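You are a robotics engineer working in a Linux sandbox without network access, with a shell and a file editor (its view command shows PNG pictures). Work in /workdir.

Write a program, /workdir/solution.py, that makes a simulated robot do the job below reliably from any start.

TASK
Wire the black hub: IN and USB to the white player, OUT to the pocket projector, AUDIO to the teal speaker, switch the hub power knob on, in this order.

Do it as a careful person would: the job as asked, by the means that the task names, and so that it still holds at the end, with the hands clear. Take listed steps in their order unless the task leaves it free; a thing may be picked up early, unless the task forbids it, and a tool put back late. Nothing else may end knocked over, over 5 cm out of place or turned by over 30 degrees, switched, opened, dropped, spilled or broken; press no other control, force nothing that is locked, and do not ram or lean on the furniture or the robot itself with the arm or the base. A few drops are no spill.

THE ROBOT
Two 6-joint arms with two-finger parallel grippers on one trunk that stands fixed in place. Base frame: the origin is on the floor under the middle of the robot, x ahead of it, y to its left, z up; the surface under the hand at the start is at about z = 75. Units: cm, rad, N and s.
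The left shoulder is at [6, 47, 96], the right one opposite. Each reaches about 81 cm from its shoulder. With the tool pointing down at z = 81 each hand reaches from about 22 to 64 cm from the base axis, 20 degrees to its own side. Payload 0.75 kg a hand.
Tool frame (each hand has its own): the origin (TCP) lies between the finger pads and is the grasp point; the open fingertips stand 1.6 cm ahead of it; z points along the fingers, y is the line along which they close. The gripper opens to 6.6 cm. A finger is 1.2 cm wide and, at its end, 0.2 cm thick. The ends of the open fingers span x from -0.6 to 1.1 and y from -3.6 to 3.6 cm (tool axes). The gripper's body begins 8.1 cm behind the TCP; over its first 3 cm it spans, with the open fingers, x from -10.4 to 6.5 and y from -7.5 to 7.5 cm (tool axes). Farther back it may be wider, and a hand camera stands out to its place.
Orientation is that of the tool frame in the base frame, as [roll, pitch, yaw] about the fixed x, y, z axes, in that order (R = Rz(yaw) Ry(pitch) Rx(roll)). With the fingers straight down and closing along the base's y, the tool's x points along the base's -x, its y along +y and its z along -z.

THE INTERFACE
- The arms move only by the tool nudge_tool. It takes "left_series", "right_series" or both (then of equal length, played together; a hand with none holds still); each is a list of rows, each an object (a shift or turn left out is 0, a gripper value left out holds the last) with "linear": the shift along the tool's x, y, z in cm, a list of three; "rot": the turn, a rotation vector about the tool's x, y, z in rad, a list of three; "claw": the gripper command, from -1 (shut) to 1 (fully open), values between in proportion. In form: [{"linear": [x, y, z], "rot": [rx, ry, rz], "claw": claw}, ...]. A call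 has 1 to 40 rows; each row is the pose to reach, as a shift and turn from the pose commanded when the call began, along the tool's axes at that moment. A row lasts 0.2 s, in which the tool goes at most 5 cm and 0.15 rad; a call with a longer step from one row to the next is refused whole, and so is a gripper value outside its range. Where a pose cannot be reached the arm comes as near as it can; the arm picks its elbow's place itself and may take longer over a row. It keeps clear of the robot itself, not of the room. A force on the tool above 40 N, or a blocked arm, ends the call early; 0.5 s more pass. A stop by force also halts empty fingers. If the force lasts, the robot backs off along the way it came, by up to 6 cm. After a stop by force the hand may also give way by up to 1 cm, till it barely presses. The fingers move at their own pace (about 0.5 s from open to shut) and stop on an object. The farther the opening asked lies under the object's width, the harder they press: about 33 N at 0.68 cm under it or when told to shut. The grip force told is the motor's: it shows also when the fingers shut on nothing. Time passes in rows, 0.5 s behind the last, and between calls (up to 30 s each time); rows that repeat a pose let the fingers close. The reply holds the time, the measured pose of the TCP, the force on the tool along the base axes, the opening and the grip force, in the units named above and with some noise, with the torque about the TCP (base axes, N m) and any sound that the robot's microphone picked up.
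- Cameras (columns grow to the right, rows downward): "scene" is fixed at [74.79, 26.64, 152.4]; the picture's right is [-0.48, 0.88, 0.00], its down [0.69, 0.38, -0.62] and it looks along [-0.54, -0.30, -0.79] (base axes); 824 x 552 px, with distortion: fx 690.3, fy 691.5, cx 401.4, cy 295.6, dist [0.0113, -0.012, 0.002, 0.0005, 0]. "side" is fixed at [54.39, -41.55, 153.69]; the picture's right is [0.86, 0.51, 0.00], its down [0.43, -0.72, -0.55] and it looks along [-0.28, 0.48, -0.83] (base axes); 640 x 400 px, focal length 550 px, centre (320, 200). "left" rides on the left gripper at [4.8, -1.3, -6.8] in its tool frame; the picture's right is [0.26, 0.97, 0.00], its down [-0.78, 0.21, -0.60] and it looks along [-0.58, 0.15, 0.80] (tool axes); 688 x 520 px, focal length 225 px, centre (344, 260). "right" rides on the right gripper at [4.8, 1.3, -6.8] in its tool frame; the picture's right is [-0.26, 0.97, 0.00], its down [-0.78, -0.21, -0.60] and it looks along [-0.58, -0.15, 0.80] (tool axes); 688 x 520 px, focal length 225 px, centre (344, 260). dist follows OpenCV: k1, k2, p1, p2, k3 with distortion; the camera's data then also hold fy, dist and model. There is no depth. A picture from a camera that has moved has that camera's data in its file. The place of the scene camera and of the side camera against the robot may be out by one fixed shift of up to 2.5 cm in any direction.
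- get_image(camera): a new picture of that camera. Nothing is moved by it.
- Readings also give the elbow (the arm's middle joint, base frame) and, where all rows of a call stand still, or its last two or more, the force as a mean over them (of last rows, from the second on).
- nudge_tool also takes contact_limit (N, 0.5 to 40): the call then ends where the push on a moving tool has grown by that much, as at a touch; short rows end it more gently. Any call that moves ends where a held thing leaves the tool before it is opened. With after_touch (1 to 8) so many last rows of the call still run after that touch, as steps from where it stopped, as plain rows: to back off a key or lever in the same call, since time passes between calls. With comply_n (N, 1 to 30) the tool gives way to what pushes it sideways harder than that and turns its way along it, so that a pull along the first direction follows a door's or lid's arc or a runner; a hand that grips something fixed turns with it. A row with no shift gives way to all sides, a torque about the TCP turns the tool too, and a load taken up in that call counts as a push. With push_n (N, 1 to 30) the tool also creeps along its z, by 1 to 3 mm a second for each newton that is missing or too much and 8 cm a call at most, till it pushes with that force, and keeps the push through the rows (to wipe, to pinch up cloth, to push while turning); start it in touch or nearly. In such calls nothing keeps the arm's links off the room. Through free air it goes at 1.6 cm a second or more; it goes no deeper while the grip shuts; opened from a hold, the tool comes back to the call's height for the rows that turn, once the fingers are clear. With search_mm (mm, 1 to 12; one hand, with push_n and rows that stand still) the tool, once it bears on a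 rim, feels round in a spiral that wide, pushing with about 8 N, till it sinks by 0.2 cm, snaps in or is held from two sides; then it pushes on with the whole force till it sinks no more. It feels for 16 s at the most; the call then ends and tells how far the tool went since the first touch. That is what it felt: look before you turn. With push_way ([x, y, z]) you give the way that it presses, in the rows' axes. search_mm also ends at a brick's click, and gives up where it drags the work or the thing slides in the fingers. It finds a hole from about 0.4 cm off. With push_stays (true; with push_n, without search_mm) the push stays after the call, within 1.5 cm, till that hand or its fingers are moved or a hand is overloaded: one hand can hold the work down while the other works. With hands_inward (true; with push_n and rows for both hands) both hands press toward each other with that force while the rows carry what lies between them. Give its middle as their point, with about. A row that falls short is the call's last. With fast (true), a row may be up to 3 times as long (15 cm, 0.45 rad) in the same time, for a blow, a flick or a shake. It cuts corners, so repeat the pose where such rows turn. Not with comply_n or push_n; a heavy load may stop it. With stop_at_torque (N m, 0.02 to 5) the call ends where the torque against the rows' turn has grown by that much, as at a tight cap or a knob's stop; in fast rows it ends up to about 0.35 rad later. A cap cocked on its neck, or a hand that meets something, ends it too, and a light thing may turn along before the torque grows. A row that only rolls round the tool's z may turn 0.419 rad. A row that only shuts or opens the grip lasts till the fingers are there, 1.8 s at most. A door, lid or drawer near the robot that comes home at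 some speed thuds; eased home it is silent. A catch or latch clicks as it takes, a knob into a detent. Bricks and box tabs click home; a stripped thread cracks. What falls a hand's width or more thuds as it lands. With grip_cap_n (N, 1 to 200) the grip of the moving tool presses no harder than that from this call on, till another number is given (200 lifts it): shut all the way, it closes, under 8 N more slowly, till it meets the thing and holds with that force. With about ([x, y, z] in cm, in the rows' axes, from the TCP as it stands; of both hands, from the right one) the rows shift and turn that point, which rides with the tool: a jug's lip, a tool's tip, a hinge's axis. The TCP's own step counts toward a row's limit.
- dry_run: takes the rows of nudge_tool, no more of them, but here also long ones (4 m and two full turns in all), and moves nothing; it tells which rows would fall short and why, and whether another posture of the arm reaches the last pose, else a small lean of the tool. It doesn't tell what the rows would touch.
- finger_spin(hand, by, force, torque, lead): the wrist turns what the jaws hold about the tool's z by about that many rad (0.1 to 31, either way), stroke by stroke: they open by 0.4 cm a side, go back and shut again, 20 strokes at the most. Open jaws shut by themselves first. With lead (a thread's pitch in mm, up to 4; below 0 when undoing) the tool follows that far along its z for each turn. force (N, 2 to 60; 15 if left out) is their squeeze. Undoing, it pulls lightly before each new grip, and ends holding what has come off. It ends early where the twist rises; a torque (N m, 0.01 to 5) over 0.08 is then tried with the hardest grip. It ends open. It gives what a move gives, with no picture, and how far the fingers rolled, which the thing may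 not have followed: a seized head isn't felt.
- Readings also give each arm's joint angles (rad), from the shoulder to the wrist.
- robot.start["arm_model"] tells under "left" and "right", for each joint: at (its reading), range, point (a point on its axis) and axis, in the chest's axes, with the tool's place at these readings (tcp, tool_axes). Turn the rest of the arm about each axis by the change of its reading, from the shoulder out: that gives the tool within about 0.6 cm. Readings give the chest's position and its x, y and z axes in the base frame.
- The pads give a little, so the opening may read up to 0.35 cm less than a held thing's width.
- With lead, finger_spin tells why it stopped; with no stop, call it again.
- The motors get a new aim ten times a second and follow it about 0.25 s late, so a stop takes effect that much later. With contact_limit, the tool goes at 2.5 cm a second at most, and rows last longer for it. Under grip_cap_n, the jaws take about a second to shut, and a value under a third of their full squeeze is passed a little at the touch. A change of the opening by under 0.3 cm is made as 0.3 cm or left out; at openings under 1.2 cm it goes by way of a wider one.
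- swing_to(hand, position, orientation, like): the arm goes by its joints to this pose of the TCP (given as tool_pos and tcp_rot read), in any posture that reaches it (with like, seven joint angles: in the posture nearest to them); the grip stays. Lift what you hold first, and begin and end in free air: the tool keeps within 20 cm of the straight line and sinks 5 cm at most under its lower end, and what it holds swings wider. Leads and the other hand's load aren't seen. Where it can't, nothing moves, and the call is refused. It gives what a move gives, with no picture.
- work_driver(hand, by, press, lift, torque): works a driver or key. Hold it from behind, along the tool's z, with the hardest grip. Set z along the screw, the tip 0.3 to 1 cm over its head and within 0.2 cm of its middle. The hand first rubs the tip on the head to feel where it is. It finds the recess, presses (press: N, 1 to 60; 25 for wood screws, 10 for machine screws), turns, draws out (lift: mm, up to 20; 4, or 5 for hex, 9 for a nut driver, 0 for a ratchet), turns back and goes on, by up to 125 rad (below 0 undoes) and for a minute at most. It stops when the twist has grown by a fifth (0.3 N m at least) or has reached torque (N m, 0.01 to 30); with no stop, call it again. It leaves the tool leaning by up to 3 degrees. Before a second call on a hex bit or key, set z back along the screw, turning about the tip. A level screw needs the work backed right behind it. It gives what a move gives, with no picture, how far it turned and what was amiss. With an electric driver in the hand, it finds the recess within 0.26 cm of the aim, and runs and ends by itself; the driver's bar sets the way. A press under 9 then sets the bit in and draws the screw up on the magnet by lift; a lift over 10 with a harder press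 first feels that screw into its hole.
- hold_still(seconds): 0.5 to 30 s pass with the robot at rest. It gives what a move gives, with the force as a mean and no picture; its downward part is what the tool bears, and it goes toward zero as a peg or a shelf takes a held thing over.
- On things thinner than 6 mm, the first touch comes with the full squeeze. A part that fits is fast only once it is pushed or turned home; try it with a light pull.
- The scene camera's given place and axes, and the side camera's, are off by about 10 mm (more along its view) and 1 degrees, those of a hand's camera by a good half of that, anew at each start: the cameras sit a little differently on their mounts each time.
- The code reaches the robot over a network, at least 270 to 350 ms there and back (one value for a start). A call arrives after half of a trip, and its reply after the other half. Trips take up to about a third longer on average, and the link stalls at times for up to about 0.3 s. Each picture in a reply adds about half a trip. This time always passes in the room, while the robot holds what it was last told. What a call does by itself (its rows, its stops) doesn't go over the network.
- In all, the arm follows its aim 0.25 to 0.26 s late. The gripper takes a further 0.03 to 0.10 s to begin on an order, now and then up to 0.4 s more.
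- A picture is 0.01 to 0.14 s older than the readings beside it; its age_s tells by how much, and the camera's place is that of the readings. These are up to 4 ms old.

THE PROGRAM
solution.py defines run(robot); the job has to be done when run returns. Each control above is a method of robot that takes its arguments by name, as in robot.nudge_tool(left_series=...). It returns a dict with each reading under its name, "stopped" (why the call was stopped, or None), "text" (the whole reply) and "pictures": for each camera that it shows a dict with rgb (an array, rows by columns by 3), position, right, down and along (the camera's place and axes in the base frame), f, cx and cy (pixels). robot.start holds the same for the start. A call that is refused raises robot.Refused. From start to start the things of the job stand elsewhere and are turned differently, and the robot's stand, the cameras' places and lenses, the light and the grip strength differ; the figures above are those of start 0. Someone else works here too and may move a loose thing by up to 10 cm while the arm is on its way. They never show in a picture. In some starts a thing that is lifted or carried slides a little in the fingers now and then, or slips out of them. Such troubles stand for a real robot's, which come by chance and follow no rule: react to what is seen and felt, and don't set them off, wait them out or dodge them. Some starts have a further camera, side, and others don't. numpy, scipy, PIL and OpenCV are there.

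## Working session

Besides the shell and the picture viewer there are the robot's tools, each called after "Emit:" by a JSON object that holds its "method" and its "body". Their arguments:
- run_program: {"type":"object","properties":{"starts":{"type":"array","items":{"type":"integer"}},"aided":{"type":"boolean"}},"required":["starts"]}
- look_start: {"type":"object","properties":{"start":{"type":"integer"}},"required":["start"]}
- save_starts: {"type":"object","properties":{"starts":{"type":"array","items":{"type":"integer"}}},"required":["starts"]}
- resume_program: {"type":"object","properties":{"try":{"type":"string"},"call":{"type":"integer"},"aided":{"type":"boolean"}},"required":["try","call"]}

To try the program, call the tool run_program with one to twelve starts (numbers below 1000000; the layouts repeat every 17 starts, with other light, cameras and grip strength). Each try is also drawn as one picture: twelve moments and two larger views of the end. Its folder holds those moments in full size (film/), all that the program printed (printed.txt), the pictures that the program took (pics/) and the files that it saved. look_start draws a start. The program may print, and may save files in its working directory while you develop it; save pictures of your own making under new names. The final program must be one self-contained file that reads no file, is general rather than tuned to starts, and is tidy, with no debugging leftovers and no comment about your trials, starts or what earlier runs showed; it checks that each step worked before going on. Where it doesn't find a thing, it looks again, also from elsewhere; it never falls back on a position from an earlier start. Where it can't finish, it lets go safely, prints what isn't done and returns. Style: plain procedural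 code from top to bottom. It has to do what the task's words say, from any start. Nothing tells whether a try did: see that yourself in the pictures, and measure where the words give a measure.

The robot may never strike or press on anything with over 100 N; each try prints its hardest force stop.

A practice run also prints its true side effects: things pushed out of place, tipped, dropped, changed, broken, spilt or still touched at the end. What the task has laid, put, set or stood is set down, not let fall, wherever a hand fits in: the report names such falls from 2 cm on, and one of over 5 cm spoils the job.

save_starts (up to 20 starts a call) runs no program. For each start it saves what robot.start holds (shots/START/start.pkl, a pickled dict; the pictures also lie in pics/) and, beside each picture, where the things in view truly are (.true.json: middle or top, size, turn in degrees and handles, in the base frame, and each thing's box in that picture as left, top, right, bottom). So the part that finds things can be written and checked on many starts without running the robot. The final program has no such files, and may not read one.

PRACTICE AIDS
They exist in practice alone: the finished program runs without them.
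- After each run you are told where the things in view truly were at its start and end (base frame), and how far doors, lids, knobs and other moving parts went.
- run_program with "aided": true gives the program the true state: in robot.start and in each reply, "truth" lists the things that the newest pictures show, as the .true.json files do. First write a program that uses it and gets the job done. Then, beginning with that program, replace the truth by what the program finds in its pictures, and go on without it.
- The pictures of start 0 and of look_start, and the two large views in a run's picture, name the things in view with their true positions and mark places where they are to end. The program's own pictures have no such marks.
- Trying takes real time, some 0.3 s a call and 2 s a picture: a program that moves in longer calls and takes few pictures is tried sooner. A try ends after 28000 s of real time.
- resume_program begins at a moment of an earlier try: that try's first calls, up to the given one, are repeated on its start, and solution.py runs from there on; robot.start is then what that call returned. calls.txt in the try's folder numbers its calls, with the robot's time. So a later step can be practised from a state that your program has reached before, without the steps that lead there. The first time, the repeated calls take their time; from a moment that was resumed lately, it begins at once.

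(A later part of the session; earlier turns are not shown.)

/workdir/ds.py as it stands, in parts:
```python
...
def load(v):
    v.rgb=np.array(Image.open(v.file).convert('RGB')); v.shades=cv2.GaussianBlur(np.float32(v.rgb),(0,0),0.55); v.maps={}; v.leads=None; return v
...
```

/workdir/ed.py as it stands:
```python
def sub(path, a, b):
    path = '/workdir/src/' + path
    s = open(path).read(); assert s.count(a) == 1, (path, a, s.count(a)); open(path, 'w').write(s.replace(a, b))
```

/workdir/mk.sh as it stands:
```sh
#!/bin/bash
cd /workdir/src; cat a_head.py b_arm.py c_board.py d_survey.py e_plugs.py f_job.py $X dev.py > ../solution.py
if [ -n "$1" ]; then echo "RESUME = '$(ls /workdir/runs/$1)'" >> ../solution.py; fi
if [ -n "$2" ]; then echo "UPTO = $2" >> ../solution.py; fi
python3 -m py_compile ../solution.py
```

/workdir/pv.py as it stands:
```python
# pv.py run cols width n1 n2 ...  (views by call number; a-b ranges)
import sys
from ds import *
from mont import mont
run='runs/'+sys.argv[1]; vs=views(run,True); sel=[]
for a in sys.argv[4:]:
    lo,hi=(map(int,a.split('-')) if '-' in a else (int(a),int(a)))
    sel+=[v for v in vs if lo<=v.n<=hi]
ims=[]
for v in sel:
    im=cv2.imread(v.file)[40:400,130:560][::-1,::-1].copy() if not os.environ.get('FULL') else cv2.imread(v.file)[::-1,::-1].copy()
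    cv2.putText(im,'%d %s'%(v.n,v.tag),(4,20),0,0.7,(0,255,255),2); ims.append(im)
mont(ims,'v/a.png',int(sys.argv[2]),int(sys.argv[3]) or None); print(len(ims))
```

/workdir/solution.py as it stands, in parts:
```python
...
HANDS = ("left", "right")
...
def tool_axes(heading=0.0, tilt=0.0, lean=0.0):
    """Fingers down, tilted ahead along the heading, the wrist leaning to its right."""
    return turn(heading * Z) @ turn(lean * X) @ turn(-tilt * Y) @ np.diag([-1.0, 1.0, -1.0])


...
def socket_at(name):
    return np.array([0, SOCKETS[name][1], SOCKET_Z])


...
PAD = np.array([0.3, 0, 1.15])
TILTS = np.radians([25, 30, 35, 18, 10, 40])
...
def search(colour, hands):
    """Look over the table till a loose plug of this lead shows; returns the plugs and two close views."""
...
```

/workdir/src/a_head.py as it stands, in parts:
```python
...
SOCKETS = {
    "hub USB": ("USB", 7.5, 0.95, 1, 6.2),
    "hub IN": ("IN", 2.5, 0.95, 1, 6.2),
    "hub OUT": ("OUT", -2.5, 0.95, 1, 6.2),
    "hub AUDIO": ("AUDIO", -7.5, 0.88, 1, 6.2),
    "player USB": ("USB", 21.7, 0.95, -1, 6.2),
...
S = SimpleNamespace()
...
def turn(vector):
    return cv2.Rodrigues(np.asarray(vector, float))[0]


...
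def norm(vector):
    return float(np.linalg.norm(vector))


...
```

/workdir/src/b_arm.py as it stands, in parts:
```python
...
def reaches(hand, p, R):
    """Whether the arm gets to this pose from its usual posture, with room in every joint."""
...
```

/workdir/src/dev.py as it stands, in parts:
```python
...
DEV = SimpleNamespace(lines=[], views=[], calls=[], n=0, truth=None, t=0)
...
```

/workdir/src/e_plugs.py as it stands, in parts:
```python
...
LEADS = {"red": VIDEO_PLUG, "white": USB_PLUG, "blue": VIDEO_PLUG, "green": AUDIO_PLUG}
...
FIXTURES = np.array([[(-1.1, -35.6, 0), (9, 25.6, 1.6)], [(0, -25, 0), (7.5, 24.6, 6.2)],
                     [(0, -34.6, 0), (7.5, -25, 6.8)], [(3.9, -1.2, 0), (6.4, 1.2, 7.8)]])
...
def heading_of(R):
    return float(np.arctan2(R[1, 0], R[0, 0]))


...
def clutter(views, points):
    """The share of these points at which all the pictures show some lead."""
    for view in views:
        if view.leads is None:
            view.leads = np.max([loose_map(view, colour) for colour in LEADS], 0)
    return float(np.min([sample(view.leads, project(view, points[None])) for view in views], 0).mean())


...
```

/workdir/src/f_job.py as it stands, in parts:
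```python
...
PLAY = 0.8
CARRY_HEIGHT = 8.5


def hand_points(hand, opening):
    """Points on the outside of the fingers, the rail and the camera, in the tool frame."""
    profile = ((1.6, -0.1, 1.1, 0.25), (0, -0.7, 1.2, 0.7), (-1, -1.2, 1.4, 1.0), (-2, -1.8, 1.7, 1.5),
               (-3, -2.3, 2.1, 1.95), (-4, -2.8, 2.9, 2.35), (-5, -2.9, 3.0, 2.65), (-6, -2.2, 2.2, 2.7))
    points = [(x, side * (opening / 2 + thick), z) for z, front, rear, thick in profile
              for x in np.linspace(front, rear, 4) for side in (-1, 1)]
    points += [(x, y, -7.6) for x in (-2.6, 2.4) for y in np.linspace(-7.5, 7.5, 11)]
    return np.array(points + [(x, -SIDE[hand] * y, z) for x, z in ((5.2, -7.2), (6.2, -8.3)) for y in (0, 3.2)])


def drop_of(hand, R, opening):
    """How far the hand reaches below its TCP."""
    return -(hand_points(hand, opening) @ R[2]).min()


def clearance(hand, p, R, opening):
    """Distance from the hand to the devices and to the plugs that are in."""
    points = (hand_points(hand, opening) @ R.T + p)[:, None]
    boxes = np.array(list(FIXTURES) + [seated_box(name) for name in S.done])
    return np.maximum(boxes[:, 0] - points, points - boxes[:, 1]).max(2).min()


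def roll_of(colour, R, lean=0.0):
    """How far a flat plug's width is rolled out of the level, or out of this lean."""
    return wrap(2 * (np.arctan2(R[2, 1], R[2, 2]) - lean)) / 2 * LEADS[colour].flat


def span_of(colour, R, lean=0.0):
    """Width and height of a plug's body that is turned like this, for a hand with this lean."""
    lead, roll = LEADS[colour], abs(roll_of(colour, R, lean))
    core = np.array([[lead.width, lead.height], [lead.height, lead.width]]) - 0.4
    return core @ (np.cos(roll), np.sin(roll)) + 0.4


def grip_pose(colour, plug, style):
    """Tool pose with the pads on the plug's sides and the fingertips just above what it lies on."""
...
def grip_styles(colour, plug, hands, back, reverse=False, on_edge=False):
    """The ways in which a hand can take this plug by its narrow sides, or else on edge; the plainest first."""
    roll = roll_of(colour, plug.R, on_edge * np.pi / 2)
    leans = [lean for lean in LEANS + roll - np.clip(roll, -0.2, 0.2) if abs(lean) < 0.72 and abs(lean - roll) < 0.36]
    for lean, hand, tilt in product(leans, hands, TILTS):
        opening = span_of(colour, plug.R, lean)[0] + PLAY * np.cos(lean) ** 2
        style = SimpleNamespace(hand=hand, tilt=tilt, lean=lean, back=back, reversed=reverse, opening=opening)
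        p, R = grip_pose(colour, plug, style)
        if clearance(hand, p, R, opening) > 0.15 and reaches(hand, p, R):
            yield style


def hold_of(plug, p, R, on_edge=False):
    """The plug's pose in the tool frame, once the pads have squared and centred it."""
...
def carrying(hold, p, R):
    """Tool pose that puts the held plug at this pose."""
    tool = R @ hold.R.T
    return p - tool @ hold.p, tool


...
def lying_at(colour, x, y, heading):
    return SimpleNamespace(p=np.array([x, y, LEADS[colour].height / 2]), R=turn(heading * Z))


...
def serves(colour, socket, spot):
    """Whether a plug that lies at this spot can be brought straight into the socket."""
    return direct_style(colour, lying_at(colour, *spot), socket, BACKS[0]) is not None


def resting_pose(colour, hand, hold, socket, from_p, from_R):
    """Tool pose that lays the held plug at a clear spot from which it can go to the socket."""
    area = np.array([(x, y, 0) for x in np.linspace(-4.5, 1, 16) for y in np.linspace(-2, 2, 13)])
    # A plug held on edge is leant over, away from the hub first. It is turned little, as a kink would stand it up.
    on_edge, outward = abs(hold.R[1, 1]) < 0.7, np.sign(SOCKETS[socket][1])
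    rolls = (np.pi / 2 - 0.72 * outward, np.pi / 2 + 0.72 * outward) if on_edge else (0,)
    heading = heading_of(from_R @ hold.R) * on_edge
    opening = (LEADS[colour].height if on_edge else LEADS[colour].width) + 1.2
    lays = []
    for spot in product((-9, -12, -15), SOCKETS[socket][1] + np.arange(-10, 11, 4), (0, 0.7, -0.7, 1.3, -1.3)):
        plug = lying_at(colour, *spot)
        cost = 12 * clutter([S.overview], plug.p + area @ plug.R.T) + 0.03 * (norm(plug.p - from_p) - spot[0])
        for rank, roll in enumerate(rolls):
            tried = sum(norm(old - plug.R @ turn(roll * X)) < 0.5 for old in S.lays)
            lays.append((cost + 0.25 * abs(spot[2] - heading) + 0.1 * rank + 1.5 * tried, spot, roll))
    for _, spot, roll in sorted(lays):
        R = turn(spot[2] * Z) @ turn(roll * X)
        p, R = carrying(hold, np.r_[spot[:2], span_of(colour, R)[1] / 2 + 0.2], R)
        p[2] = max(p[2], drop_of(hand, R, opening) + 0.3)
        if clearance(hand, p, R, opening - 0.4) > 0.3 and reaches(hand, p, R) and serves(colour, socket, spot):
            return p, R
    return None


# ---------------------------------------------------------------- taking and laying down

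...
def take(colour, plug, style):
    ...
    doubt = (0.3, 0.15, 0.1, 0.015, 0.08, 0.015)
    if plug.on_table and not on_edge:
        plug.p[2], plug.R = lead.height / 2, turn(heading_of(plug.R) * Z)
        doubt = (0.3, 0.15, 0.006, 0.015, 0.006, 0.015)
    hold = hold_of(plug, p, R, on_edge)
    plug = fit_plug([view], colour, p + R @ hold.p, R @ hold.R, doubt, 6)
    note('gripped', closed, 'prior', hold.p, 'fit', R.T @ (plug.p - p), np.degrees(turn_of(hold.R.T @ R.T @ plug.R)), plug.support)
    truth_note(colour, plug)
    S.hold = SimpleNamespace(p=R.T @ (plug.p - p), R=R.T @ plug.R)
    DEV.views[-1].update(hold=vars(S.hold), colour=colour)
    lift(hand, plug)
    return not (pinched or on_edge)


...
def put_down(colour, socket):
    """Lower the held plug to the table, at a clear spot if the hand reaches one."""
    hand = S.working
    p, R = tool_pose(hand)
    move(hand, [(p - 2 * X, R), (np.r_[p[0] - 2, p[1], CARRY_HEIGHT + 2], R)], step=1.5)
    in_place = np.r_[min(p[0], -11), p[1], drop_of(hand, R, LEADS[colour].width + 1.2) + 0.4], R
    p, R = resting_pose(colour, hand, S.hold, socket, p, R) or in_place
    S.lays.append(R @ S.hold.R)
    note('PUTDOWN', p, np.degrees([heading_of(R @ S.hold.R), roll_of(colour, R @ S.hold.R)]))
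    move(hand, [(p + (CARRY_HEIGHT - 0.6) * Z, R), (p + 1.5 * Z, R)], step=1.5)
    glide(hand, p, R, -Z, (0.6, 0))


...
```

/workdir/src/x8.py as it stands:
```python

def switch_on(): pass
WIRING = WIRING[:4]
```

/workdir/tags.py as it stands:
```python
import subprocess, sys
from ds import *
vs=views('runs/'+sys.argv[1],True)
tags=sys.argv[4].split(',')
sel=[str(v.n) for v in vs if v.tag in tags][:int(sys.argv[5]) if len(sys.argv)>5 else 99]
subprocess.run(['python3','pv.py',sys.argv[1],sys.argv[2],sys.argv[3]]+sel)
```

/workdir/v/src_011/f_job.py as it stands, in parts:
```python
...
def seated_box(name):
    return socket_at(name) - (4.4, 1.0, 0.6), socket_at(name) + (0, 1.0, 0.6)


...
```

View /workdir/v/a.png

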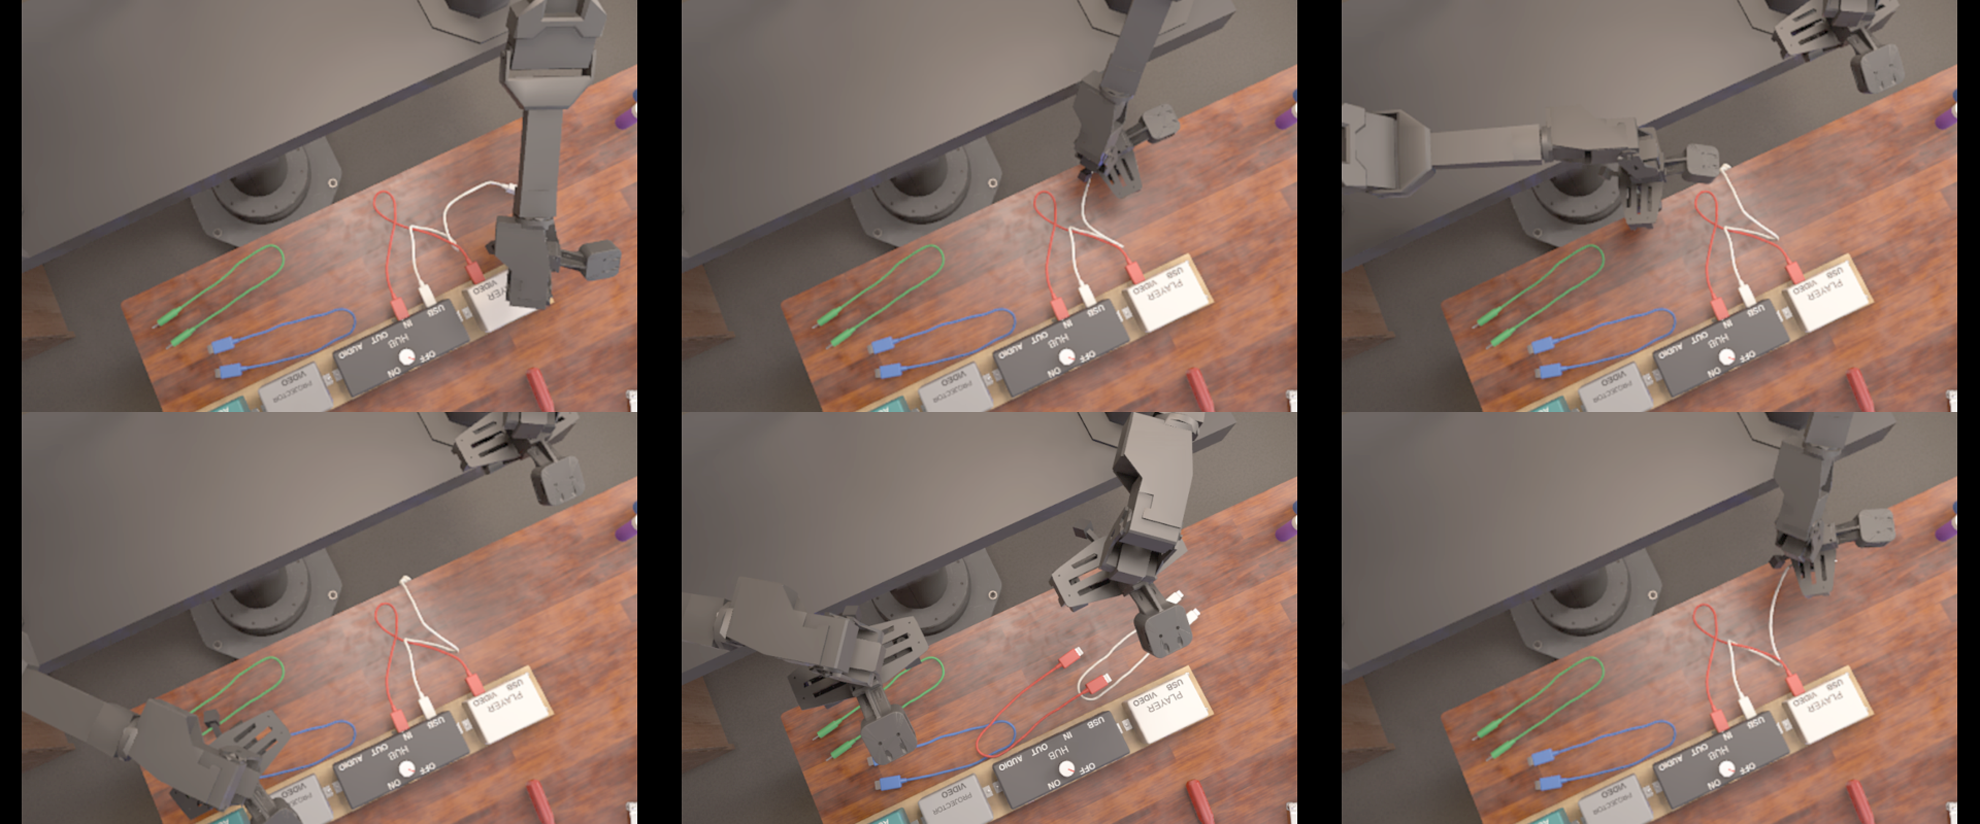

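```bash
cd /workdir; python3 - <<'E'
from ed import sub
import re
F='f_job.py'
sub(F, '''    """Points on the outside of the fingers, the rail and the camera, in the tool frame."""''', '''    """Points on the outside of the fingers, the rail, the wrist and the camera, in the tool frame."""''')
sub(F, '''    points += [(x, y, -7.6) for x in (-2.6, 2.4) for y in np.linspace(-7.5, 7.5, 11)]
''', '''    points += product(np.linspace(-2.6, 2.4, 5), np.linspace(-7.5, 7.5, 11), (-7.6, -9, -10.4))
    points += product((-10.4, -7, -3.5, 0, 3.5), (-3.5, 3.5), (-10, -13, -16, -20))
''')
sub(F, '''def clearance(hand, p, R, opening):
    """Distance from the hand to the devices and to the plugs that are in."""
    points = (hand_points(hand, opening) @ R.T + p)[:, None]
    boxes = np.array(list(FIXTURES) + [seated_box(name) for name in S.done])
    return np.maximum(boxes[:, 0] - points, points - boxes[:, 1]).max(2).min()
''', '''def room_at(points):
    """Distance from these points to the devices and to the plugs that are in."""
    boxes = np.array(list(FIXTURES) + [seated_box(name) for name in S.done])
    return np.maximum(boxes[:, 0] - points[:, None], points[:, None] - boxes[:, 1]).max(2).min()


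def clearance(hand, p, R, opening):
    return room_at(hand_points(hand, opening) @ R.T + p)
''')
s=open('src/f_job.py').read()
a=s.index('def resting_pose('); b=s.index('# ---------------------------------------------------------------- taking and laying down')
s=s[:a]+'''def relay_spots(colour, socket, was):
    """Clear spots from which a plug can go straight to the socket, the best first."""
    spots = []
    for spot in product((-9, -12, -15), SOCKETS[socket][1] + np.arange(-10, 11, 4), (0, 0.7, -0.7, 1.3, -1.3)):
        plug = lying_at(colour, *spot)
        cords = clutter([S.overview], plug.p + BERTH @ plug.R.T)
        spots.append((12 * cords + 0.03 * (norm(plug.p - was.p) - spot[0]) + 0.25 * abs(spot[2]), spot))
    return (lying_at(colour, *spot) for _, spot in sorted(spots) if serves(colour, socket, spot))


def leaning_spots(colour, socket, was):
    """Places at which to lean over a plug held on edge: near where it lay, so that its cord stays slack."""
    spots = []
    for dx, dy, swing in product((0, -3, 3, -6, 6), (0, 3, -3, 6, -6), np.linspace(-1.2, 1.2, 7)):
        plug = lying_at(colour, was.p[0] + dx, was.p[1] + dy, heading_of(was.R) + swing)
        berth = plug.p + BERTH @ plug.R.T
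        if berth[:, 0].min() < -20 or room_at(berth) < 0:
            continue
        cords = clutter([S.overview], berth[np.abs((berth - was.p) @ np.cross(Z, was.R[:, 0])) > 1.1])
        strain = 0.12 * norm(plug.p - was.p - 3 * (plug.R - was.R)[:, 0]) + 0.5 * abs(swing)
        for lean in (0.72, -0.72):
            R = plug.R @ turn((np.pi / 2 + lean) * X)
            tried = sum(1 + (norm(old - R) < 0.4) for old in S.lays if roll_of(colour, old) * lean < 0)
            spots.append((8 * cords + strain + tried + 0.002 * lean * SOCKETS[socket][1], plug.p, R))
    return (SimpleNamespace(p=p, R=R) for _, p, R in sorted(spots, key=lambda spot: spot[0]))


def resting_pose(colour, hand, hold, socket, was):
    """Tool pose that lays the held plug down in a better way than it was lying; None if there is none."""
    on_edge = abs(hold.R[1, 1]) < 0.7
    opening = (LEADS[colour].height if on_edge else LEADS[colour].width) + 1.2
    for spot in (leaning_spots if on_edge else relay_spots)(colour, socket, was):
        p, R = carrying(hold, np.r_[spot.p[:2], span_of(colour, spot.R)[1] / 2 + 0.2], spot.R)
        p[2] = max(p[2], drop_of(hand, R, opening) + 0.3)
        if clearance(hand, p, R, opening) > 0.3 and reaches(hand, p, R):
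            return p, R
    return None


'''+s[b:]
open('src/f_job.py','w').write(s)
sub(F, '''            p, R = grip_pose(colour, plug, style)
            if resting_pose(colour, style.hand, hold_of(plug, p, R, on_edge), socket, p, R):''', '''            if resting_pose(colour, style.hand, hold_of(plug, *grip_pose(colour, plug, style), on_edge), socket, plug):''')
sub(F, "resting_pose(colour, hand, S.hold, socket, p, R) or in_place", "resting_pose(colour, hand, S.hold, socket, S.taken) or in_place")
sub(F, "    S.hold = SimpleNamespace(p=R.T @ (plug.p - p), R=R.T @ plug.R)\n    DEV", "    S.taken, S.hold = plug, SimpleNamespace(p=R.T @ (plug.p - p), R=R.T @ plug.R)\n    DEV")
sub(F, "CARRY_HEIGHT = 8.5\n", """CARRY_HEIGHT = 8.5
# The patch of table that a plug and the fingers round it take up.
BERTH = np.array([(x, y, 0) for x in np.linspace(-4.5, 1, 16) for y in np.linspace(-2, 2, 13)])
""")
E
X=x8.py ./mk.sh 019_start247/mark_white_122.pkl
```

```text
(no output)
```

Emit:
{"method": "resume_program", "body": {"try": "019_start247", "call": 122}}

```text
start 247: the program ran to its end; ended at 396 s after 117 calls; force stops 0; side effects: none; picture: runs/024_start247/film.png
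truly, at the start (base frame, cm): red video lead middle [38.3, 11.4, 75.4]; red video plug middle [42.0, 23.9, 75.6], turned -7.0 degrees; red video plug middle [37.8, 24.4, 75.6], turned -7.0 degrees; white power lead middle [43.5, 24.1, 77.8]; white power plug middle [41.3, 36.6, 75.5], turned 31.0 degrees; white power plug middle [37.7, 34.4, 75.5], turned 31.0 degrees; blue video lead middle [39.8, -2.3, 75.4]; blue video plug middle [40.8, -15.3, 75.6], turned 175.0 degrees; blue video plug middle [36.7, -14.9, 75.6], turned 174.0 degrees; green audio lead middle [29.6, 2.1, 75.3]; green audio plug middle [30.9, -11.1, 75.6], turned 177.0 degrees; green audio plug middle [26.7, -10.8, 75.6], turned 177.0 degrees; hub power knob middle [52.0, 9.0, 82.0], turned to 0.0 degrees (shut 0.0, open 90.0); cross-head screwdriver middle [72.5, 26.4, 76.1], turned 85.0 degrees; bit stand middle [67.5, 15.0, 75.8], turned -90.0 degrees; tin lid middle [68.5, 9.5, 77.0], turned -90.0 degrees
truly, at the end (base frame, cm): red video lead middle [36.3, 14.8, 77.6]; red video plug middle [45.0, 25.2, 79.6], turned -88.0 degrees; red video plug middle [45.0, 11.5, 79.6], turned -91.0 degrees; white power lead middle [36.7, 21.5, 78.4]; white power plug middle [45.1, 16.5, 79.6], turned 90.0 degrees; white power plug middle [45.1, 30.7, 79.6], turned -90.0 degrees; blue video lead middle [37.2, -0.4, 75.4]; blue video plug middle [40.5, -13.3, 75.6], turned -174.0 degrees; blue video plug middle [36.3, -13.1, 75.6], turned -173.0 degrees; green audio lead middle [29.5, 2.1, 75.3]; green audio plug middle [30.9, -11.1, 75.6], turned 177.0 degrees; green audio plug middle [26.7, -10.8, 75.6], turned 177.0 degrees; hub power knob middle [52.0, 9.0, 82.0], turned to 0.0 degrees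 (shut 0.0, open 90.0); purple swab tube middle [32.5, 62.5, 78.7], turned -90.0 degrees; blue spray bottle middle [29.5, 68.0, 79.1], turned -90.0 degrees; green lens brush middle [32.5, 73.2, 79.4], turned -90.0 degrees
truly, parts that move: hub power knob turns from 0 (shut) to 90 (open) degrees: 0 at the start, 0 to 0 on the way, 0 at the end; focus ring turns from 0 (shut) to 120 (open) degrees: 20 at the start, 20 to 20 on the way, 20 at the end
cpu 13
```

```bash
cd /workdir; cat > nn.sh <<'E'
#!/bin/bash
grep -E "PLAN|PUTDOWN|gripped|PINCH|MISS|RESULT|STOPPED|SHOVE|TROUBLE|Error|SLID|thud" runs/$1/notes.txt | cut -c1-${2:-150}
E
chmod +x nn.sh; ./nn.sh 024_start247;  FULL=1 python3 tags.py 024_start247 3 560 search 6
```

```text
128 215s PLAN white hub USB RELAY left [25 -4.58] 2.00 False ([-2.49 29.43 0.9] rpy [-90 1 82] 0.91 RAISED)
137 232s gripped 0.99 prior [-1.7 0 2.01] fit [-1.71 0.07 1.9] [-0.5 -1.22 -0.22] 0.60
139 237s PUTDOWN [-5 33.2 2.65] [80.65 -48.75]
151 260s PLAN white hub USB direct left [10 -18.02] 1.50 False ([2.99 30.51 0.91] rpy [-29 -0 29] 0.94 RAISED)
160 274s gripped 1.62 prior [-1.16 0 1.56] fit [-1.14 0.1 1.62] [-0.44 2.31 0.45] 0.89
181 306s RESULT hub USB snap 21 [0.9 0.87 0.73 0.68 0.67 0.49 0.1 0.04]
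193 323s PLAN white player USB direct left [25 0] 1.50 False ([-10.68 27.76 0.63] rpy [-1 0 85] 0.92 RAISED)
202 339s gripped 1.58 prior [-0.95 0 1.94] fit [-0.95 0.1 1.95] [-0.19 0.55 -0.42] 0.71
224 374s RESULT player USB snap 24 [0.9 0.85 0.78 0.6 0.57 0.49 0.45 0.02 -0.02]
3
```

View /workdir/v/a.png

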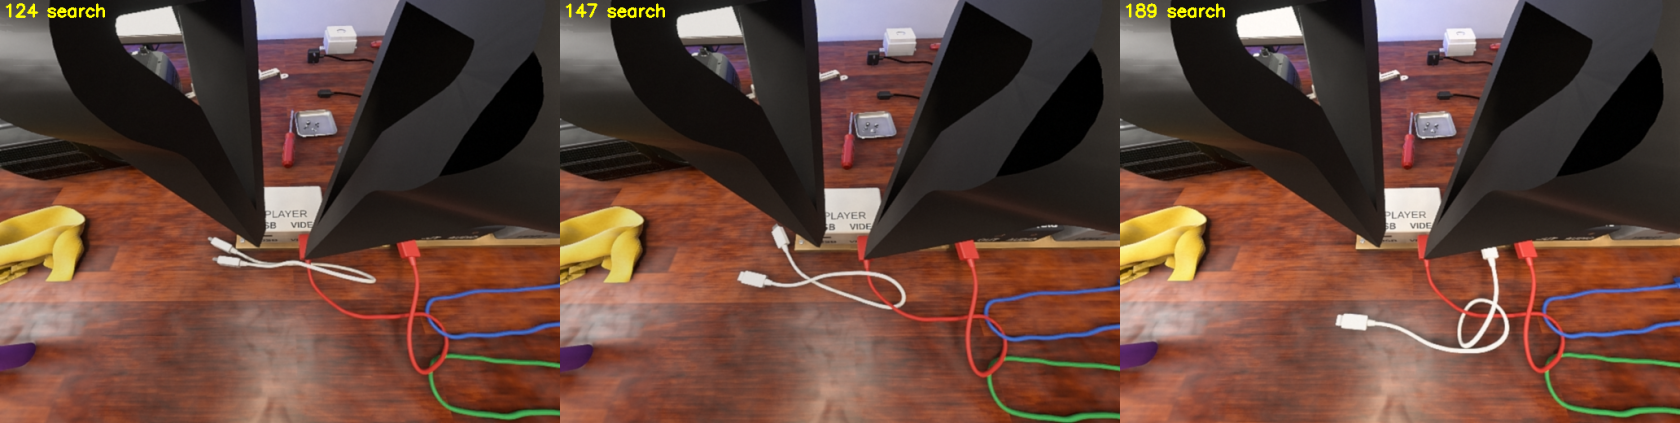

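```bash
cd /workdir; X=x8.py ./mk.sh 019_start253/mark_white_159.pkl 228
```

```text
(no output)
```

Emit:
{"method": "resume_program", "body": {"try": "019_start253", "call": 228}}

```text
start 253: the program ran to its end; ended at 959 s after 324 calls; force stops 0; side effects: none; picture: runs/025_start253/film.png
truly, at the start (base frame, cm): red video lead middle [46.9, 6.8, 75.7]; red video plug middle [47.4, 20.4, 75.6], turned 5.0 degrees; red video plug middle [41.4, 18.1, 75.6], turned 10.0 degrees; white power lead middle [45.3, 26.7, 75.3]; white power plug middle [44.0, 39.6, 75.5], turned 15.0 degrees; white power plug middle [40.0, 38.5, 75.5], turned 15.0 degrees; blue video lead middle [47.4, -5.1, 75.3]; blue video plug middle [47.5, -18.0, 75.6], turned 165.0 degrees; blue video plug middle [43.1, -17.5, 75.6], turned 172.0 degrees; green audio lead middle [34.5, -11.2, 75.3]; green audio plug middle [39.0, -23.7, 75.6], turned -169.0 degrees; green audio plug middle [34.9, -24.4, 75.6], turned -169.0 degrees; hub power knob middle [57.0, 9.0, 82.0], turned to 0.0 degrees (shut 0.0, open 90.0); video lead plug middle [67.0, -2.0, 75.5], turned 0.0 degrees
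truly, at the end (base frame, cm): red video lead middle [38.9, 18.1, 77.3]; red video plug middle [50.0, 25.3, 79.6], turned -89.0 degrees; red video plug middle [50.0, 11.6, 79.6], turned -91.0 degrees; white power lead middle [41.3, 23.2, 79.5]; white power plug middle [50.0, 30.7, 79.6], turned 90.0 degrees; white power plug middle [50.0, 16.6, 79.6], turned -91.0 degrees; blue video lead middle [47.4, -5.1, 75.3]; blue video plug middle [47.5, -18.0, 75.6], turned 165.0 degrees; blue video plug middle [43.1, -17.5, 75.6], turned 172.0 degrees; green audio lead middle [34.5, -11.2, 75.3]; green audio plug middle [39.0, -23.7, 75.6], turned -169.0 degrees; green audio plug middle [34.9, -24.4, 75.6], turned -169.0 degrees; hub power knob middle [57.0, 9.0, 82.0], turned to 0.0 degrees (shut 0.0, open 90.0); purple swab tube middle [37.5, 62.5, 78.7], turned -90.0 degrees; blue spray bottle middle [34.5, 68.0, 79.1], turned -90.0 degrees; green lens brush middle [37.5, 73.2, 79.4], turned -90.0 degrees
truly, parts that move: hub power knob turns from 0 (shut) to 90 (open) degrees: 0 at the start, 0 to 0 on the way, 0 at the end
player USB: the fingers closed to 0.00 cm
player USB: the move with the plug was stopped
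cpu 51
```

```bash
cd /workdir; ./nn.sh 025_start253; X=x8.py ./mk.sh 019_start253/mark_white_159.pkl
```

```text
234 396s PLAN white player USB RELAY left [25 0] 1.50 False ([-14.89 33.03 0.94] rpy [-89 -1 62] 0.99 RAISED)
243 411s gripped 0.98 prior [-1.06 0 1.63] fit [-1.08 0.11 1.65] [0.03 -0.24 -0.16] 0.58
245 417s PUTDOWN [-14.87 31.06 2.67] [61.85 -48.75]
257 439s PLAN white player USB RELAY left [25 0] 2.00 False ([-15.14 32.87 0.95] rpy [-94 -0 65] 0.99 RAISED)
266 454s gripped 0.98 prior [-1.47 0 1.89] fit [-1.46 0.11 1.9] [0 -0.13 -0.09] 0.58
268 460s PUTDOWN [-14.04 30.58 2.66] [-3.97 48.75]
280 484s PLAN white player USB RELAY left [25 -11.92] 1.15 False ([-12.28 30.01 1.02] rpy [62 -0 32] 0.97 RAISED)
289 499s gripped 0.99 prior [-0.62 0 1.61] fit [-0.54 0.14 1.57] [0.28 0.44 0.05] 0.74
291 504s PUTDOWN [-12.77 28.51 2.66] [33.12 -48.75]
303 526s PLAN white player USB RELAY left [25 -10.12] 1.50 False ([-12.74 30.33 1.01] rpy [64 2 37] 0.97 RAISED)
312 542s gripped 0.99 prior [-0.9 0 1.8] fit [-0.9 0.13 1.77] [0.6 -0.3 0.03] 0.70
314 547s PUTDOWN [-11.31 33.59 2.65] [14.88 48.75]
326 570s PLAN white player USB RELAY left [30 -13.74] 2.00 False ([-10.15 32.76 1.01] rpy [65 1 40] 0.98 RAISED)
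335 585s gripped 0.99 prior [-1.32 0 2.21] fit [-1.32 0.13 2.18] [0.29 -0.17 -0.05] 0.66
337 590s PUTDOWN [-12.33 28.96 2.68] [-5.4 -48.75]
349 613s PLAN white player USB RELAY left [25 -9.96] 1.50 False ([-10.7 31.28 0.93] rpy [69 -2 31] 0.99 RAISED)
358 628s gripped 0.99 prior [-0.88 0 1.77] fit [-0.81 0.12 1.73] [0.18 -0.85 -0.02] 0.68
360 633s PUTDOWN [-11.48 29.75 2.66] [-39.14 48.75]
372 656s PLAN white player USB direct left [25 39.67] 2.50 False ([-10.95 27.94 0.84] rpy [51 -3 15] 0.93 RAISED)
380 670s MISS white the fingers closed to 0.00 cm
389 685s PLAN white player USB direct left [25 39.49] 1.15 False ([-12.2 29.48 1.08] rpy [56 -3 28] 0.94 RAISED)
398 700s gripped 1.64 prior [-0.55 0 2.18] fit [-0.7 0.13 2.33] [0.02 1.98 -0.34] 0.49
401 707s STOPPED stopped in row 10 (left hand): the held thing left the tool; the commanded pose is now the measured one
401 707s MISS white the move with the plug was stopped
417 736s PLAN white player USB RELAY left [10 -15.93] 2.50 False ([-21.27 25.26 1.1] rpy [58 0 65] 0.97 RAISED)
426 752s gripped 0.98 prior [-2.2 0 1.52] fit [-2.18 0.09 1.53] [0.03 -0.96 -0.11] 0.75
428 758s PUTDOWN [-14.43 25.71 2.56] [87.64 -48.75]
440 786s PLAN white player USB RELAY left [25 -14.19] 2.00 False ([-14 27.77 1.25] rpy [60 -0 49] 0.93 RAISED)
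449 802s gripped 0.99 prior [-1.44 0 1.99] fit [-1.46 0.15 2.02] [0.32 0.12 -0.04] 0.63
451 807s PUTDOWN [-12.54 25.96 2.65] [-19.75 48.75]
463 832s PLAN white player USB direct left [25 32.84] 1.15 False ([-10.72 24.85 0.97] rpy [44 -1 20] 0.98 RAISED)
472 847s gripped 1.62 prior [-0.42 0 2.12] fit [-0.49 0.14 2.03] [0.2 -4.56 -0.38] 0.52
489 870s RESULT player USB NO 9 [0.86 0.84 0.84 0.83]
503 888s RESULT player USB NO 9 [0.84 0.83 0.83 0.81]
521 913s RESULT player USB NO 21 [0.77 0.75 0.7 0.65 0.65 0.64 -0.08 -0.35]
527 920s SHOVE player USB 0.40 {'hand': 'left', 'tilt': np.float64(0.4363323129985824), 'lean': np.float64(0.0), 'back': 4.4, 'reversed': False, 'open
537 937s RESULT player USB snap 23 [0.31 0.3 0.27 -0.1 -0.12]
```

Emit:
{"method": "resume_program", "body": {"try": "019_start253", "call": 159}}

```text
start 253: the program ran to its end; ended at 484 s after 125 calls; force stops 1, the hardest at 40 N; side effects: none; picture: runs/026_start253/film.png
truly, at the start (base frame, cm): red video lead middle [46.9, 6.8, 75.7]; red video plug middle [47.4, 20.4, 75.6], turned 5.0 degrees; red video plug middle [41.4, 18.1, 75.6], turned 10.0 degrees; white power lead middle [45.3, 26.7, 75.3]; white power plug middle [44.0, 39.6, 75.5], turned 15.0 degrees; white power plug middle [40.0, 38.5, 75.5], turned 15.0 degrees; blue video lead middle [47.4, -5.1, 75.3]; blue video plug middle [47.5, -18.0, 75.6], turned 165.0 degrees; blue video plug middle [43.1, -17.5, 75.6], turned 172.0 degrees; green audio lead middle [34.5, -11.2, 75.3]; green audio plug middle [39.0, -23.7, 75.6], turned -169.0 degrees; green audio plug middle [34.9, -24.4, 75.6], turned -169.0 degrees; hub power knob middle [57.0, 9.0, 82.0], turned to 0.0 degrees (shut 0.0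, open 90.0); video lead plug middle [67.0, -2.0, 75.5], turned 0.0 degrees
truly, at the end (base frame, cm): red video lead middle [39.1, 17.9, 77.6]; red video plug middle [50.0, 25.3, 79.6], turned -90.0 degrees; red video plug middle [50.0, 11.6, 79.6], turned -91.0 degrees; white power lead middle [43.5, 19.7, 77.5]; white power plug middle [50.0, 30.7, 79.6], turned -90.0 degrees; white power plug middle [50.0, 16.6, 79.6], turned -91.0 degrees; blue video lead middle [47.4, -5.1, 75.3]; blue video plug middle [47.5, -18.0, 75.6], turned 165.0 degrees; blue video plug middle [43.1, -17.5, 75.6], turned 172.0 degrees; green audio lead middle [34.5, -11.2, 75.3]; green audio plug middle [39.0, -23.7, 75.6], turned -169.0 degrees; green audio plug middle [34.9, -24.4, 75.6], turned -169.0 degrees; hub power knob middle [57.0, 9.0, 82.0], turned to 0.0 degrees (shut 0.0, open 90.0); purple swab tube middle [37.5, 62.5, 78.7], turned -90.0 degrees; blue spray bottle middle [34.5, 68.0, 79.1], turned -90.0 degrees; green lens brush middle [37.5, 73.2, 79.4], turned -90.0 degrees
truly, parts that move: hub power knob turns from 0 (shut) to 90 (open) degrees: 0 at the start, 0 to 0 on the way, 0 at the end; focus ring turns from 0 (shut) to 120 (open) degrees: 20 at the start, 20 to 20 on the way, 20 at the end
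player USB: the fingers closed to 0.00 cm
player USB: the fingers closed to 0.00 cm
player USB: the fingers closed to 0.00 cm
cpu 19
```

```bash
cd /workdir; ./nn.sh 026_start253; X=x8.py ./mk.sh 019_start247/mark_white_256.pkl
```

```text
165 266s PLAN white player USB RELAY left [25 0] 1.50 False ([-9.04 29.74 0.88] rpy [-89 -0 87] 0.96 RAISED)
174 282s gripped 0.98 prior [-1.11 0 1.35] fit [-0.98 0.1 1.43] [0.26 -0.04 -0.09] 0.49
176 287s PUTDOWN [-11.02 28.37 2.66] [110.56 -48.75]
188 310s PLAN white player USB direct left [18 25.01] 2.00 False ([-12.08 28.77 0.99] rpy [36 1 108] 0.88 RAISED)
196 328s MISS white the fingers closed to 0.00 cm
205 344s PLAN white player USB direct left [25 24.98] 1.50 False ([-12.55 28.51 0.99] rpy [36 1 107] 0.88 RAISED)
213 360s STOPPED stopped in row 1 (left hand): the force on the tool passed its limit at 40 N (the readings are from after the stop); the commanded po
213 360s MISS white the fingers closed to 0.00 cm
222 377s PLAN white player USB direct left [25 24.57] 1.15 False ([-12.97 28.26 0.95] rpy [36 1 108] 0.89 RAISED)
230 394s MISS white the fingers closed to 0.00 cm
239 411s PLAN white player USB direct left [25 0] 2.00 False ([-14.9 26.98 0.56] rpy [-0 0 118] 0.86)
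248 428s gripped 1.58 prior [-1.3 0 2.06] fit [-1.34 0.11 2.08] [0.2 -0.11 -0.36] 0.84
269 462s RESULT player USB snap 21 [0.72 0.7 0.61 0.52 0.45 0.39 -0.02 -0.05]
```

Emit:
{"method": "resume_program", "body": {"try": "019_start247", "call": 256}}

```text
start 247: the program ran to its end; ended at 1027 s after 240 calls; force stops 0; side effects: none; picture: runs/027_start247/film.png
truly, at the start (base frame, cm): red video lead middle [38.3, 11.4, 75.4]; red video plug middle [42.0, 23.9, 75.6], turned -7.0 degrees; red video plug middle [37.8, 24.4, 75.6], turned -7.0 degrees; white power lead middle [43.5, 24.1, 77.8]; white power plug middle [41.3, 36.6, 75.5], turned 31.0 degrees; white power plug middle [37.7, 34.4, 75.5], turned 31.0 degrees; blue video lead middle [39.8, -2.3, 75.4]; blue video plug middle [40.8, -15.3, 75.6], turned 175.0 degrees; blue video plug middle [36.7, -14.9, 75.6], turned 174.0 degrees; green audio lead middle [29.6, 2.1, 75.3]; green audio plug middle [30.9, -11.1, 75.6], turned 177.0 degrees; green audio plug middle [26.7, -10.8, 75.6], turned 177.0 degrees; hub power knob middle [52.0, 9.0, 82.0], turned to 0.0 degrees (shut 0.0, open 90.0); cross-head screwdriver middle [72.5, 26.4, 76.1], turned 85.0 degrees; bit stand middle [67.5, 15.0, 75.8], turned -90.0 degrees; tin lid middle [68.5, 9.5, 77.0], turned -90.0 degrees
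truly, at the end (base frame, cm): red video lead middle [36.4, 14.5, 77.6]; red video plug middle [45.0, 25.2, 79.7], turned -88.0 degrees; red video plug middle [45.0, 11.5, 79.6], turned -91.0 degrees; white power lead middle [40.3, 17.3, 78.5]; white power plug middle [34.2, 28.9, 76.0], turned 144.0 degrees; white power plug middle [45.0, 16.6, 79.6], turned -92.0 degrees; blue video lead middle [35.4, 0.5, 75.4]; blue video plug middle [40.1, -11.7, 75.6], turned -167.0 degrees; blue video plug middle [36.0, -12.4, 75.6], turned -168.0 degrees; green audio lead middle [29.6, 2.1, 75.3]; green audio plug middle [30.9, -11.1, 75.6], turned 177.0 degrees; green audio plug middle [26.7, -10.8, 75.6], turned 177.0 degrees; hub power knob middle [52.0, 9.0, 82.0], turned to 0.0 degrees (shut 0.0, open 90.0); video lead plug middle [62.0, -2.1, 75.5], turned 0.0 degrees; bit stand middle [67.5, 15.0, 75.8], turned -90.0 degrees; tin lid middle [68.5, 9.5, 77.0], turned -90.0 degrees
truly, parts that move: hub power knob turns from 0 (shut) to 90 (open) degrees: 0 at the start, 0 to 0 on the way, 0 at the end; focus ring turns from 0 (shut) to 120 (open) degrees: 20 at the start, 20 to 20 on the way, 20 at the end
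player USB: the left hand does not reach [-23.2  27.6  24.8]
player USB: the left hand does not reach [-23.2  27.6  24.8]
player USB: the left hand does not reach [-23.2  27.6  24.8]
player USB: the left hand does not reach [-23.2  27.6  24.8]
player USB: the left hand does not reach [-23.2  27.6  24.8]
Stopped: no plug went into player USB. Not done: player USB, the power knob.
cpu 72
```

```bash
cd /workdir; ./nn.sh 027_start247
```

```text
262 460s PLAN white player USB RELAY left [25 20.05] 1.50 False ([-11.37 14.28 1] rpy [96 38 173] 1.00 RAISED)
271 480s gripped 0.98 prior [-1.16 0 1.59] fit [-1.13 0.1 1.54] [0.18 0.06 0.12] 0.85
273 485s PUTDOWN [-12.54 14.86 2.66] [170.86 -48.75]
285 513s PLAN white player USB RELAY left [25 1.01] 2.00 False ([-14.01 14.11 0.87] rpy [102 23 -171] 1.00 RAISED)
294 530s gripped 0.98 prior [-1.67 0 1.47] fit [-1.71 0.12 1.48] [-0.12 0.17 -0.13] 0.92
296 536s PUTDOWN [-11.82 14.06 2.67] [-172.04 48.75]
308 560s PLAN white player USB RELAY left [35 -10.31] 2.50 False ([-13.45 14.99 0.9] rpy [89 24 178] 1.00 RAISED)
317 579s gripped 0.99 prior [-1.87 0 2.22] fit [-1.85 0.07 2.2] [-0.25 -0.98 -0.32] 0.78
319 584s PUTDOWN [-13.73 17.36 2.68] [153.36 -48.75]
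331 614s PLAN white player USB RELAY left [25 20.05] 1.50 False ([-14.72 16.69 0.9] rpy [91 18 173] 0.96 RAISED)
340 634s gripped 0.99 prior [-1.21 0 1.67] fit [-1.2 0.08 1.59] [0.45 -0.63 0.5] 0.86
342 639s PUTDOWN [-12.77 17.34 2.65] [-140.71 48.75]
354 665s PLAN white player USB RELAY left [25 0] 2.00 False ([-14.62 17.1 0.9] rpy [101 10 -169] 0.93 RAISED)
363 682s gripped 0.99 prior [-1.72 0 1.59] fit [-1.68 0.09 1.64] [-0.24 -0.77 -0.3] 0.89
365 688s PUTDOWN [-12.49 18.09 2.67] [-170.78 -48.75]
377 715s PLAN white player USB RELAY left [25 6.77] 1.15 False ([-14.71 17.08 2.26] rpy [-72 12 -166] 0.71 RAISED)
386 733s gripped 0.99 prior [-0.63 0 2.45] fit [-0.65 0.12 2.54] [0.46 0.79 0.06] 0.90
388 739s PUTDOWN [-12.27 15.18 2.68] [171.21 48.75]
400 764s PLAN white player USB RELAY left [25 -20.05] 1.50 False ([-13.44 16.52 0.83] rpy [89 16 176] 0.99 RAISED)
409 783s gripped 0.99 prior [-1.1 0 1.64] fit [-1.11 0.09 1.6] [-0.87 -1.02 -0.32] 0.88
411 789s PUTDOWN [-14.84 21.83 2.66] [128.89 -48.75]
436 863s MISS white the left hand does not reach [-23.2  27.6  24.8]
450 901s MISS white the left hand does not reach [-23.2  27.6  24.8]
468 949s MISS white the left hand does not reach [-23.2  27.6  24.8]
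482 988s MISS white the left hand does not reach [-23.2  27.6  24.8]
496 1026s MISS white the left hand does not reach [-23.2  27.6  24.8]
496 1026s TROUBLE Traceback (most recent call last):
```

```bash
cd /workdir; cat > t26.py <<'E'
import glob,re,numpy as np
n=0
for d in sorted(glob.glob('runs/0[01]*_start*')):
    try: L=open(d+'/notes.txt').read().split('\n')
    except: continue
    out=[];seen=set()
    for i,l in enumerate(L):
        m=re.search(r'PLAN (\w+) (\w+ \w+) (\w+) (\w+) \[(\S+) (\S+)\].*rpy \[(\S+) (\S+) (\S+)\]',l)
        if not m: continue
        n+=1
        roll=(float(m[7])+90)%180-90; lean=float(m[6])
        g=next((x for x in L[i+1:i+60] if ' gripped ' in x or 'MISS' in x),'')
        g=' '.join(g.split()[2:4]) if 'gripped' in g else g[8:50]
        if m[1]!='green' and (abs(roll)>15 or abs(lean)>15) and m[2] not in seen:
            seen.add(m[2]); out.append('%s roll %d pitch %s head %s lean %d -> %s'%(m[2],roll,m[8],m[9],lean,g))
    if out: print(d[5:],int(d.split('start')[1])%17,'|'.join(out))
print(n)
E
python3 t26.py
cat > t27.py <<'E'
import pickle, numpy as np, glob
import solution as s
from solution import *
done=set()
for d in sorted(glob.glob('runs/01[79]_start*')):
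    lay=int(d.split('start')[1])%17
    f=sorted(glob.glob(d+'/mark_red_*.pkl'))
    if lay in done or not f: continue
    done.add(lay)
    st,_,n=pickle.load(open(f[-1],'rb')); vars(S).update(st)
    for a in S.arm.values():
        if not hasattr(a,'limits'): a.limits = a.range.T + [[0.04], [-0.04]]; a.limits[:, 3], a.limits[0, 4] = (-2, 2), 0.2
    names=['hub IN','player VIDEO','hub USB','player USB','hub OUT','projector VIDEO']
    row=[]
    for k,sock in enumerate(names):
        S.done=names[:k]; txt=''
        for hand in HANDS:
            ok=[]
            for lean in (-68,-60,-45,-30,0,30,45,60,68):
                good=False
                for tilt in TILTS:
                    R=tool_axes(0,tilt,np.radians(lean)); p=socket_at(sock)-3.95*X-R@PAD
                    if reaches(hand,p,R) and clearance(hand,p,R,0.7)>0.1 and p[2]>drop_of(hand,R,0.7)+0.2: good=True;break
                ok.append(('0' if lean==0 else '#') if good else '.')
            txt+=hand[0]+''.join(ok)
        row.append(txt)
    print('%2d'%lay,S.fit[:2].round(),' '.join(row))
E
python3 t27.py
```

```text
012_start26 9 hub USB roll -89 pitch -5 head 62 lean -4 -> gripped 0.97
012_start32 15 hub OUT roll -27 pitch 1 head -66 lean 0 -> gripped 1.89|projector VIDEO roll 0 pitch 6 head -45 lean 20 -> gripped 1.98
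015_start103 1 hub USB roll 36 pitch 2 head 87 lean 0 ->  MISS white the plug is not where it was
017_start229 8 projector VIDEO roll 89 pitch -0 head -84 lean 0 -> gripped 1.08
017_start235 14 hub OUT roll -19 pitch -1 head -79 lean 0 -> gripped 1.96
018_start229 8 projector VIDEO roll 89 pitch -1 head -84 lean 0 -> gripped 1.08
019_start241 3 player USB roll 35 pitch 1 head 87 lean 0 -> gripped 1.61
019_start243 5 player VIDEO roll -89 pitch 1 head 90 lean 0 -> gripped 1.09
019_start246 8 hub USB roll 35 pitch 1 head 96 lean 0 -> gripped 1.57
019_start247 9 hub USB roll -90 pitch 1 head 82 lean -10 -> gripped 0.99|player USB roll -84 pitch 38 head 173 lean 20 -> gripped 0.98
019_start252 14 player USB roll -57 pitch -0 head 74 lean 0 -> gripped 1.59
019_start253 15 player USB roll -89 pitch -0 head 87 lean 0 -> gripped 0.98
351
 0 [47.  4.] l..##0#...r....0###. l####0####r......... l.###0##..r.....##.. l####0###.r......... l..##0....r....0##.. l..##.....r.###0###.
 2 [52. -0.] l.###0....r....0###. l####0###.r......... l.###0#...r.....##.. l####0###.r......... l..##0....r....0###. l.........r.###0###.
 3 [52. -1.] l.###0....r....0###. l####0###.r......... l.###0#...r.....##.. l####0###.r......... l..##0....r....0###. l.........r.###0###.
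 4 [52. -1.] l.###0....r....0###. l####0###.r......... l.###0#...r.....##.. l####0###.r......... l..##0....r....0###. l.........r.###0###.
 5 [46.  4.] l..##0#...r....0##.. l####0####r......... l.###0##..r.....##.. l####0###.r......... l..##0....r....0##.. l..##.....r.###0##..
 8 [47.  4.] l.###0#...r....0###. l####0####r......... l.###0##..r.....##.. l####0###.r......... l..##0....r....0##.. l..##.....r.###0###.
 9 [47.  8.] l.###0##..r.....###. l####0####r......... l.###0##..r......#.. l####0###.r......... l..##0#...r....0##.. l..##.....r..##0##..
10 [47.  3.] l..##0#...r....0##.. l####0####r......... l.###0##..r.....##.. l####0###.r......... l..##0....r....0##.. l..##.....r.###0##..
12 [47.  3.] l..##0#...r....0###. l####0####r......... l.###0##..r.....##.. l####0###.r......... l..##0....r....0##.. l..##.....r.###0###.
13 [47.  4.] l..##0#...r.....###. l####0####r......... l.###0##..r.....##.. l####0###.r......... l..##0....r....0##.. l..##.....r.###0###.
14 [51. -1.] l.###0....r....0###. l####0###.r......... l.###0#...r.....##.. l####0###.r......... l..##0....r....0###. l.........r.###0###.
15 [52.  9.] l.###0##..r.....###. l####0####r......... l.###0##..r......... l####0###.r......... l..##0#...r.....###. l.###.....r...#0###.
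 7 [46.  4.] l..##0#...r....0##.. l####0####r......... l.###0##..r.....##.. l####0###.r......... l..##0....r....0##.. l..##.....r.###0##..
11 [47. -1.] l.###0....r....0###. l####0###.r......#.. l.###0#...r.....##.. l####0###.r......... l..##0....r...#0###. l.........r.###0###.
16 [47.  5.] l..##0#...r.....###. l####0####r......... l.###0##..r.....##.. l####0###.r......... l..##0....r....0###. l..##.....r.###0###.
```

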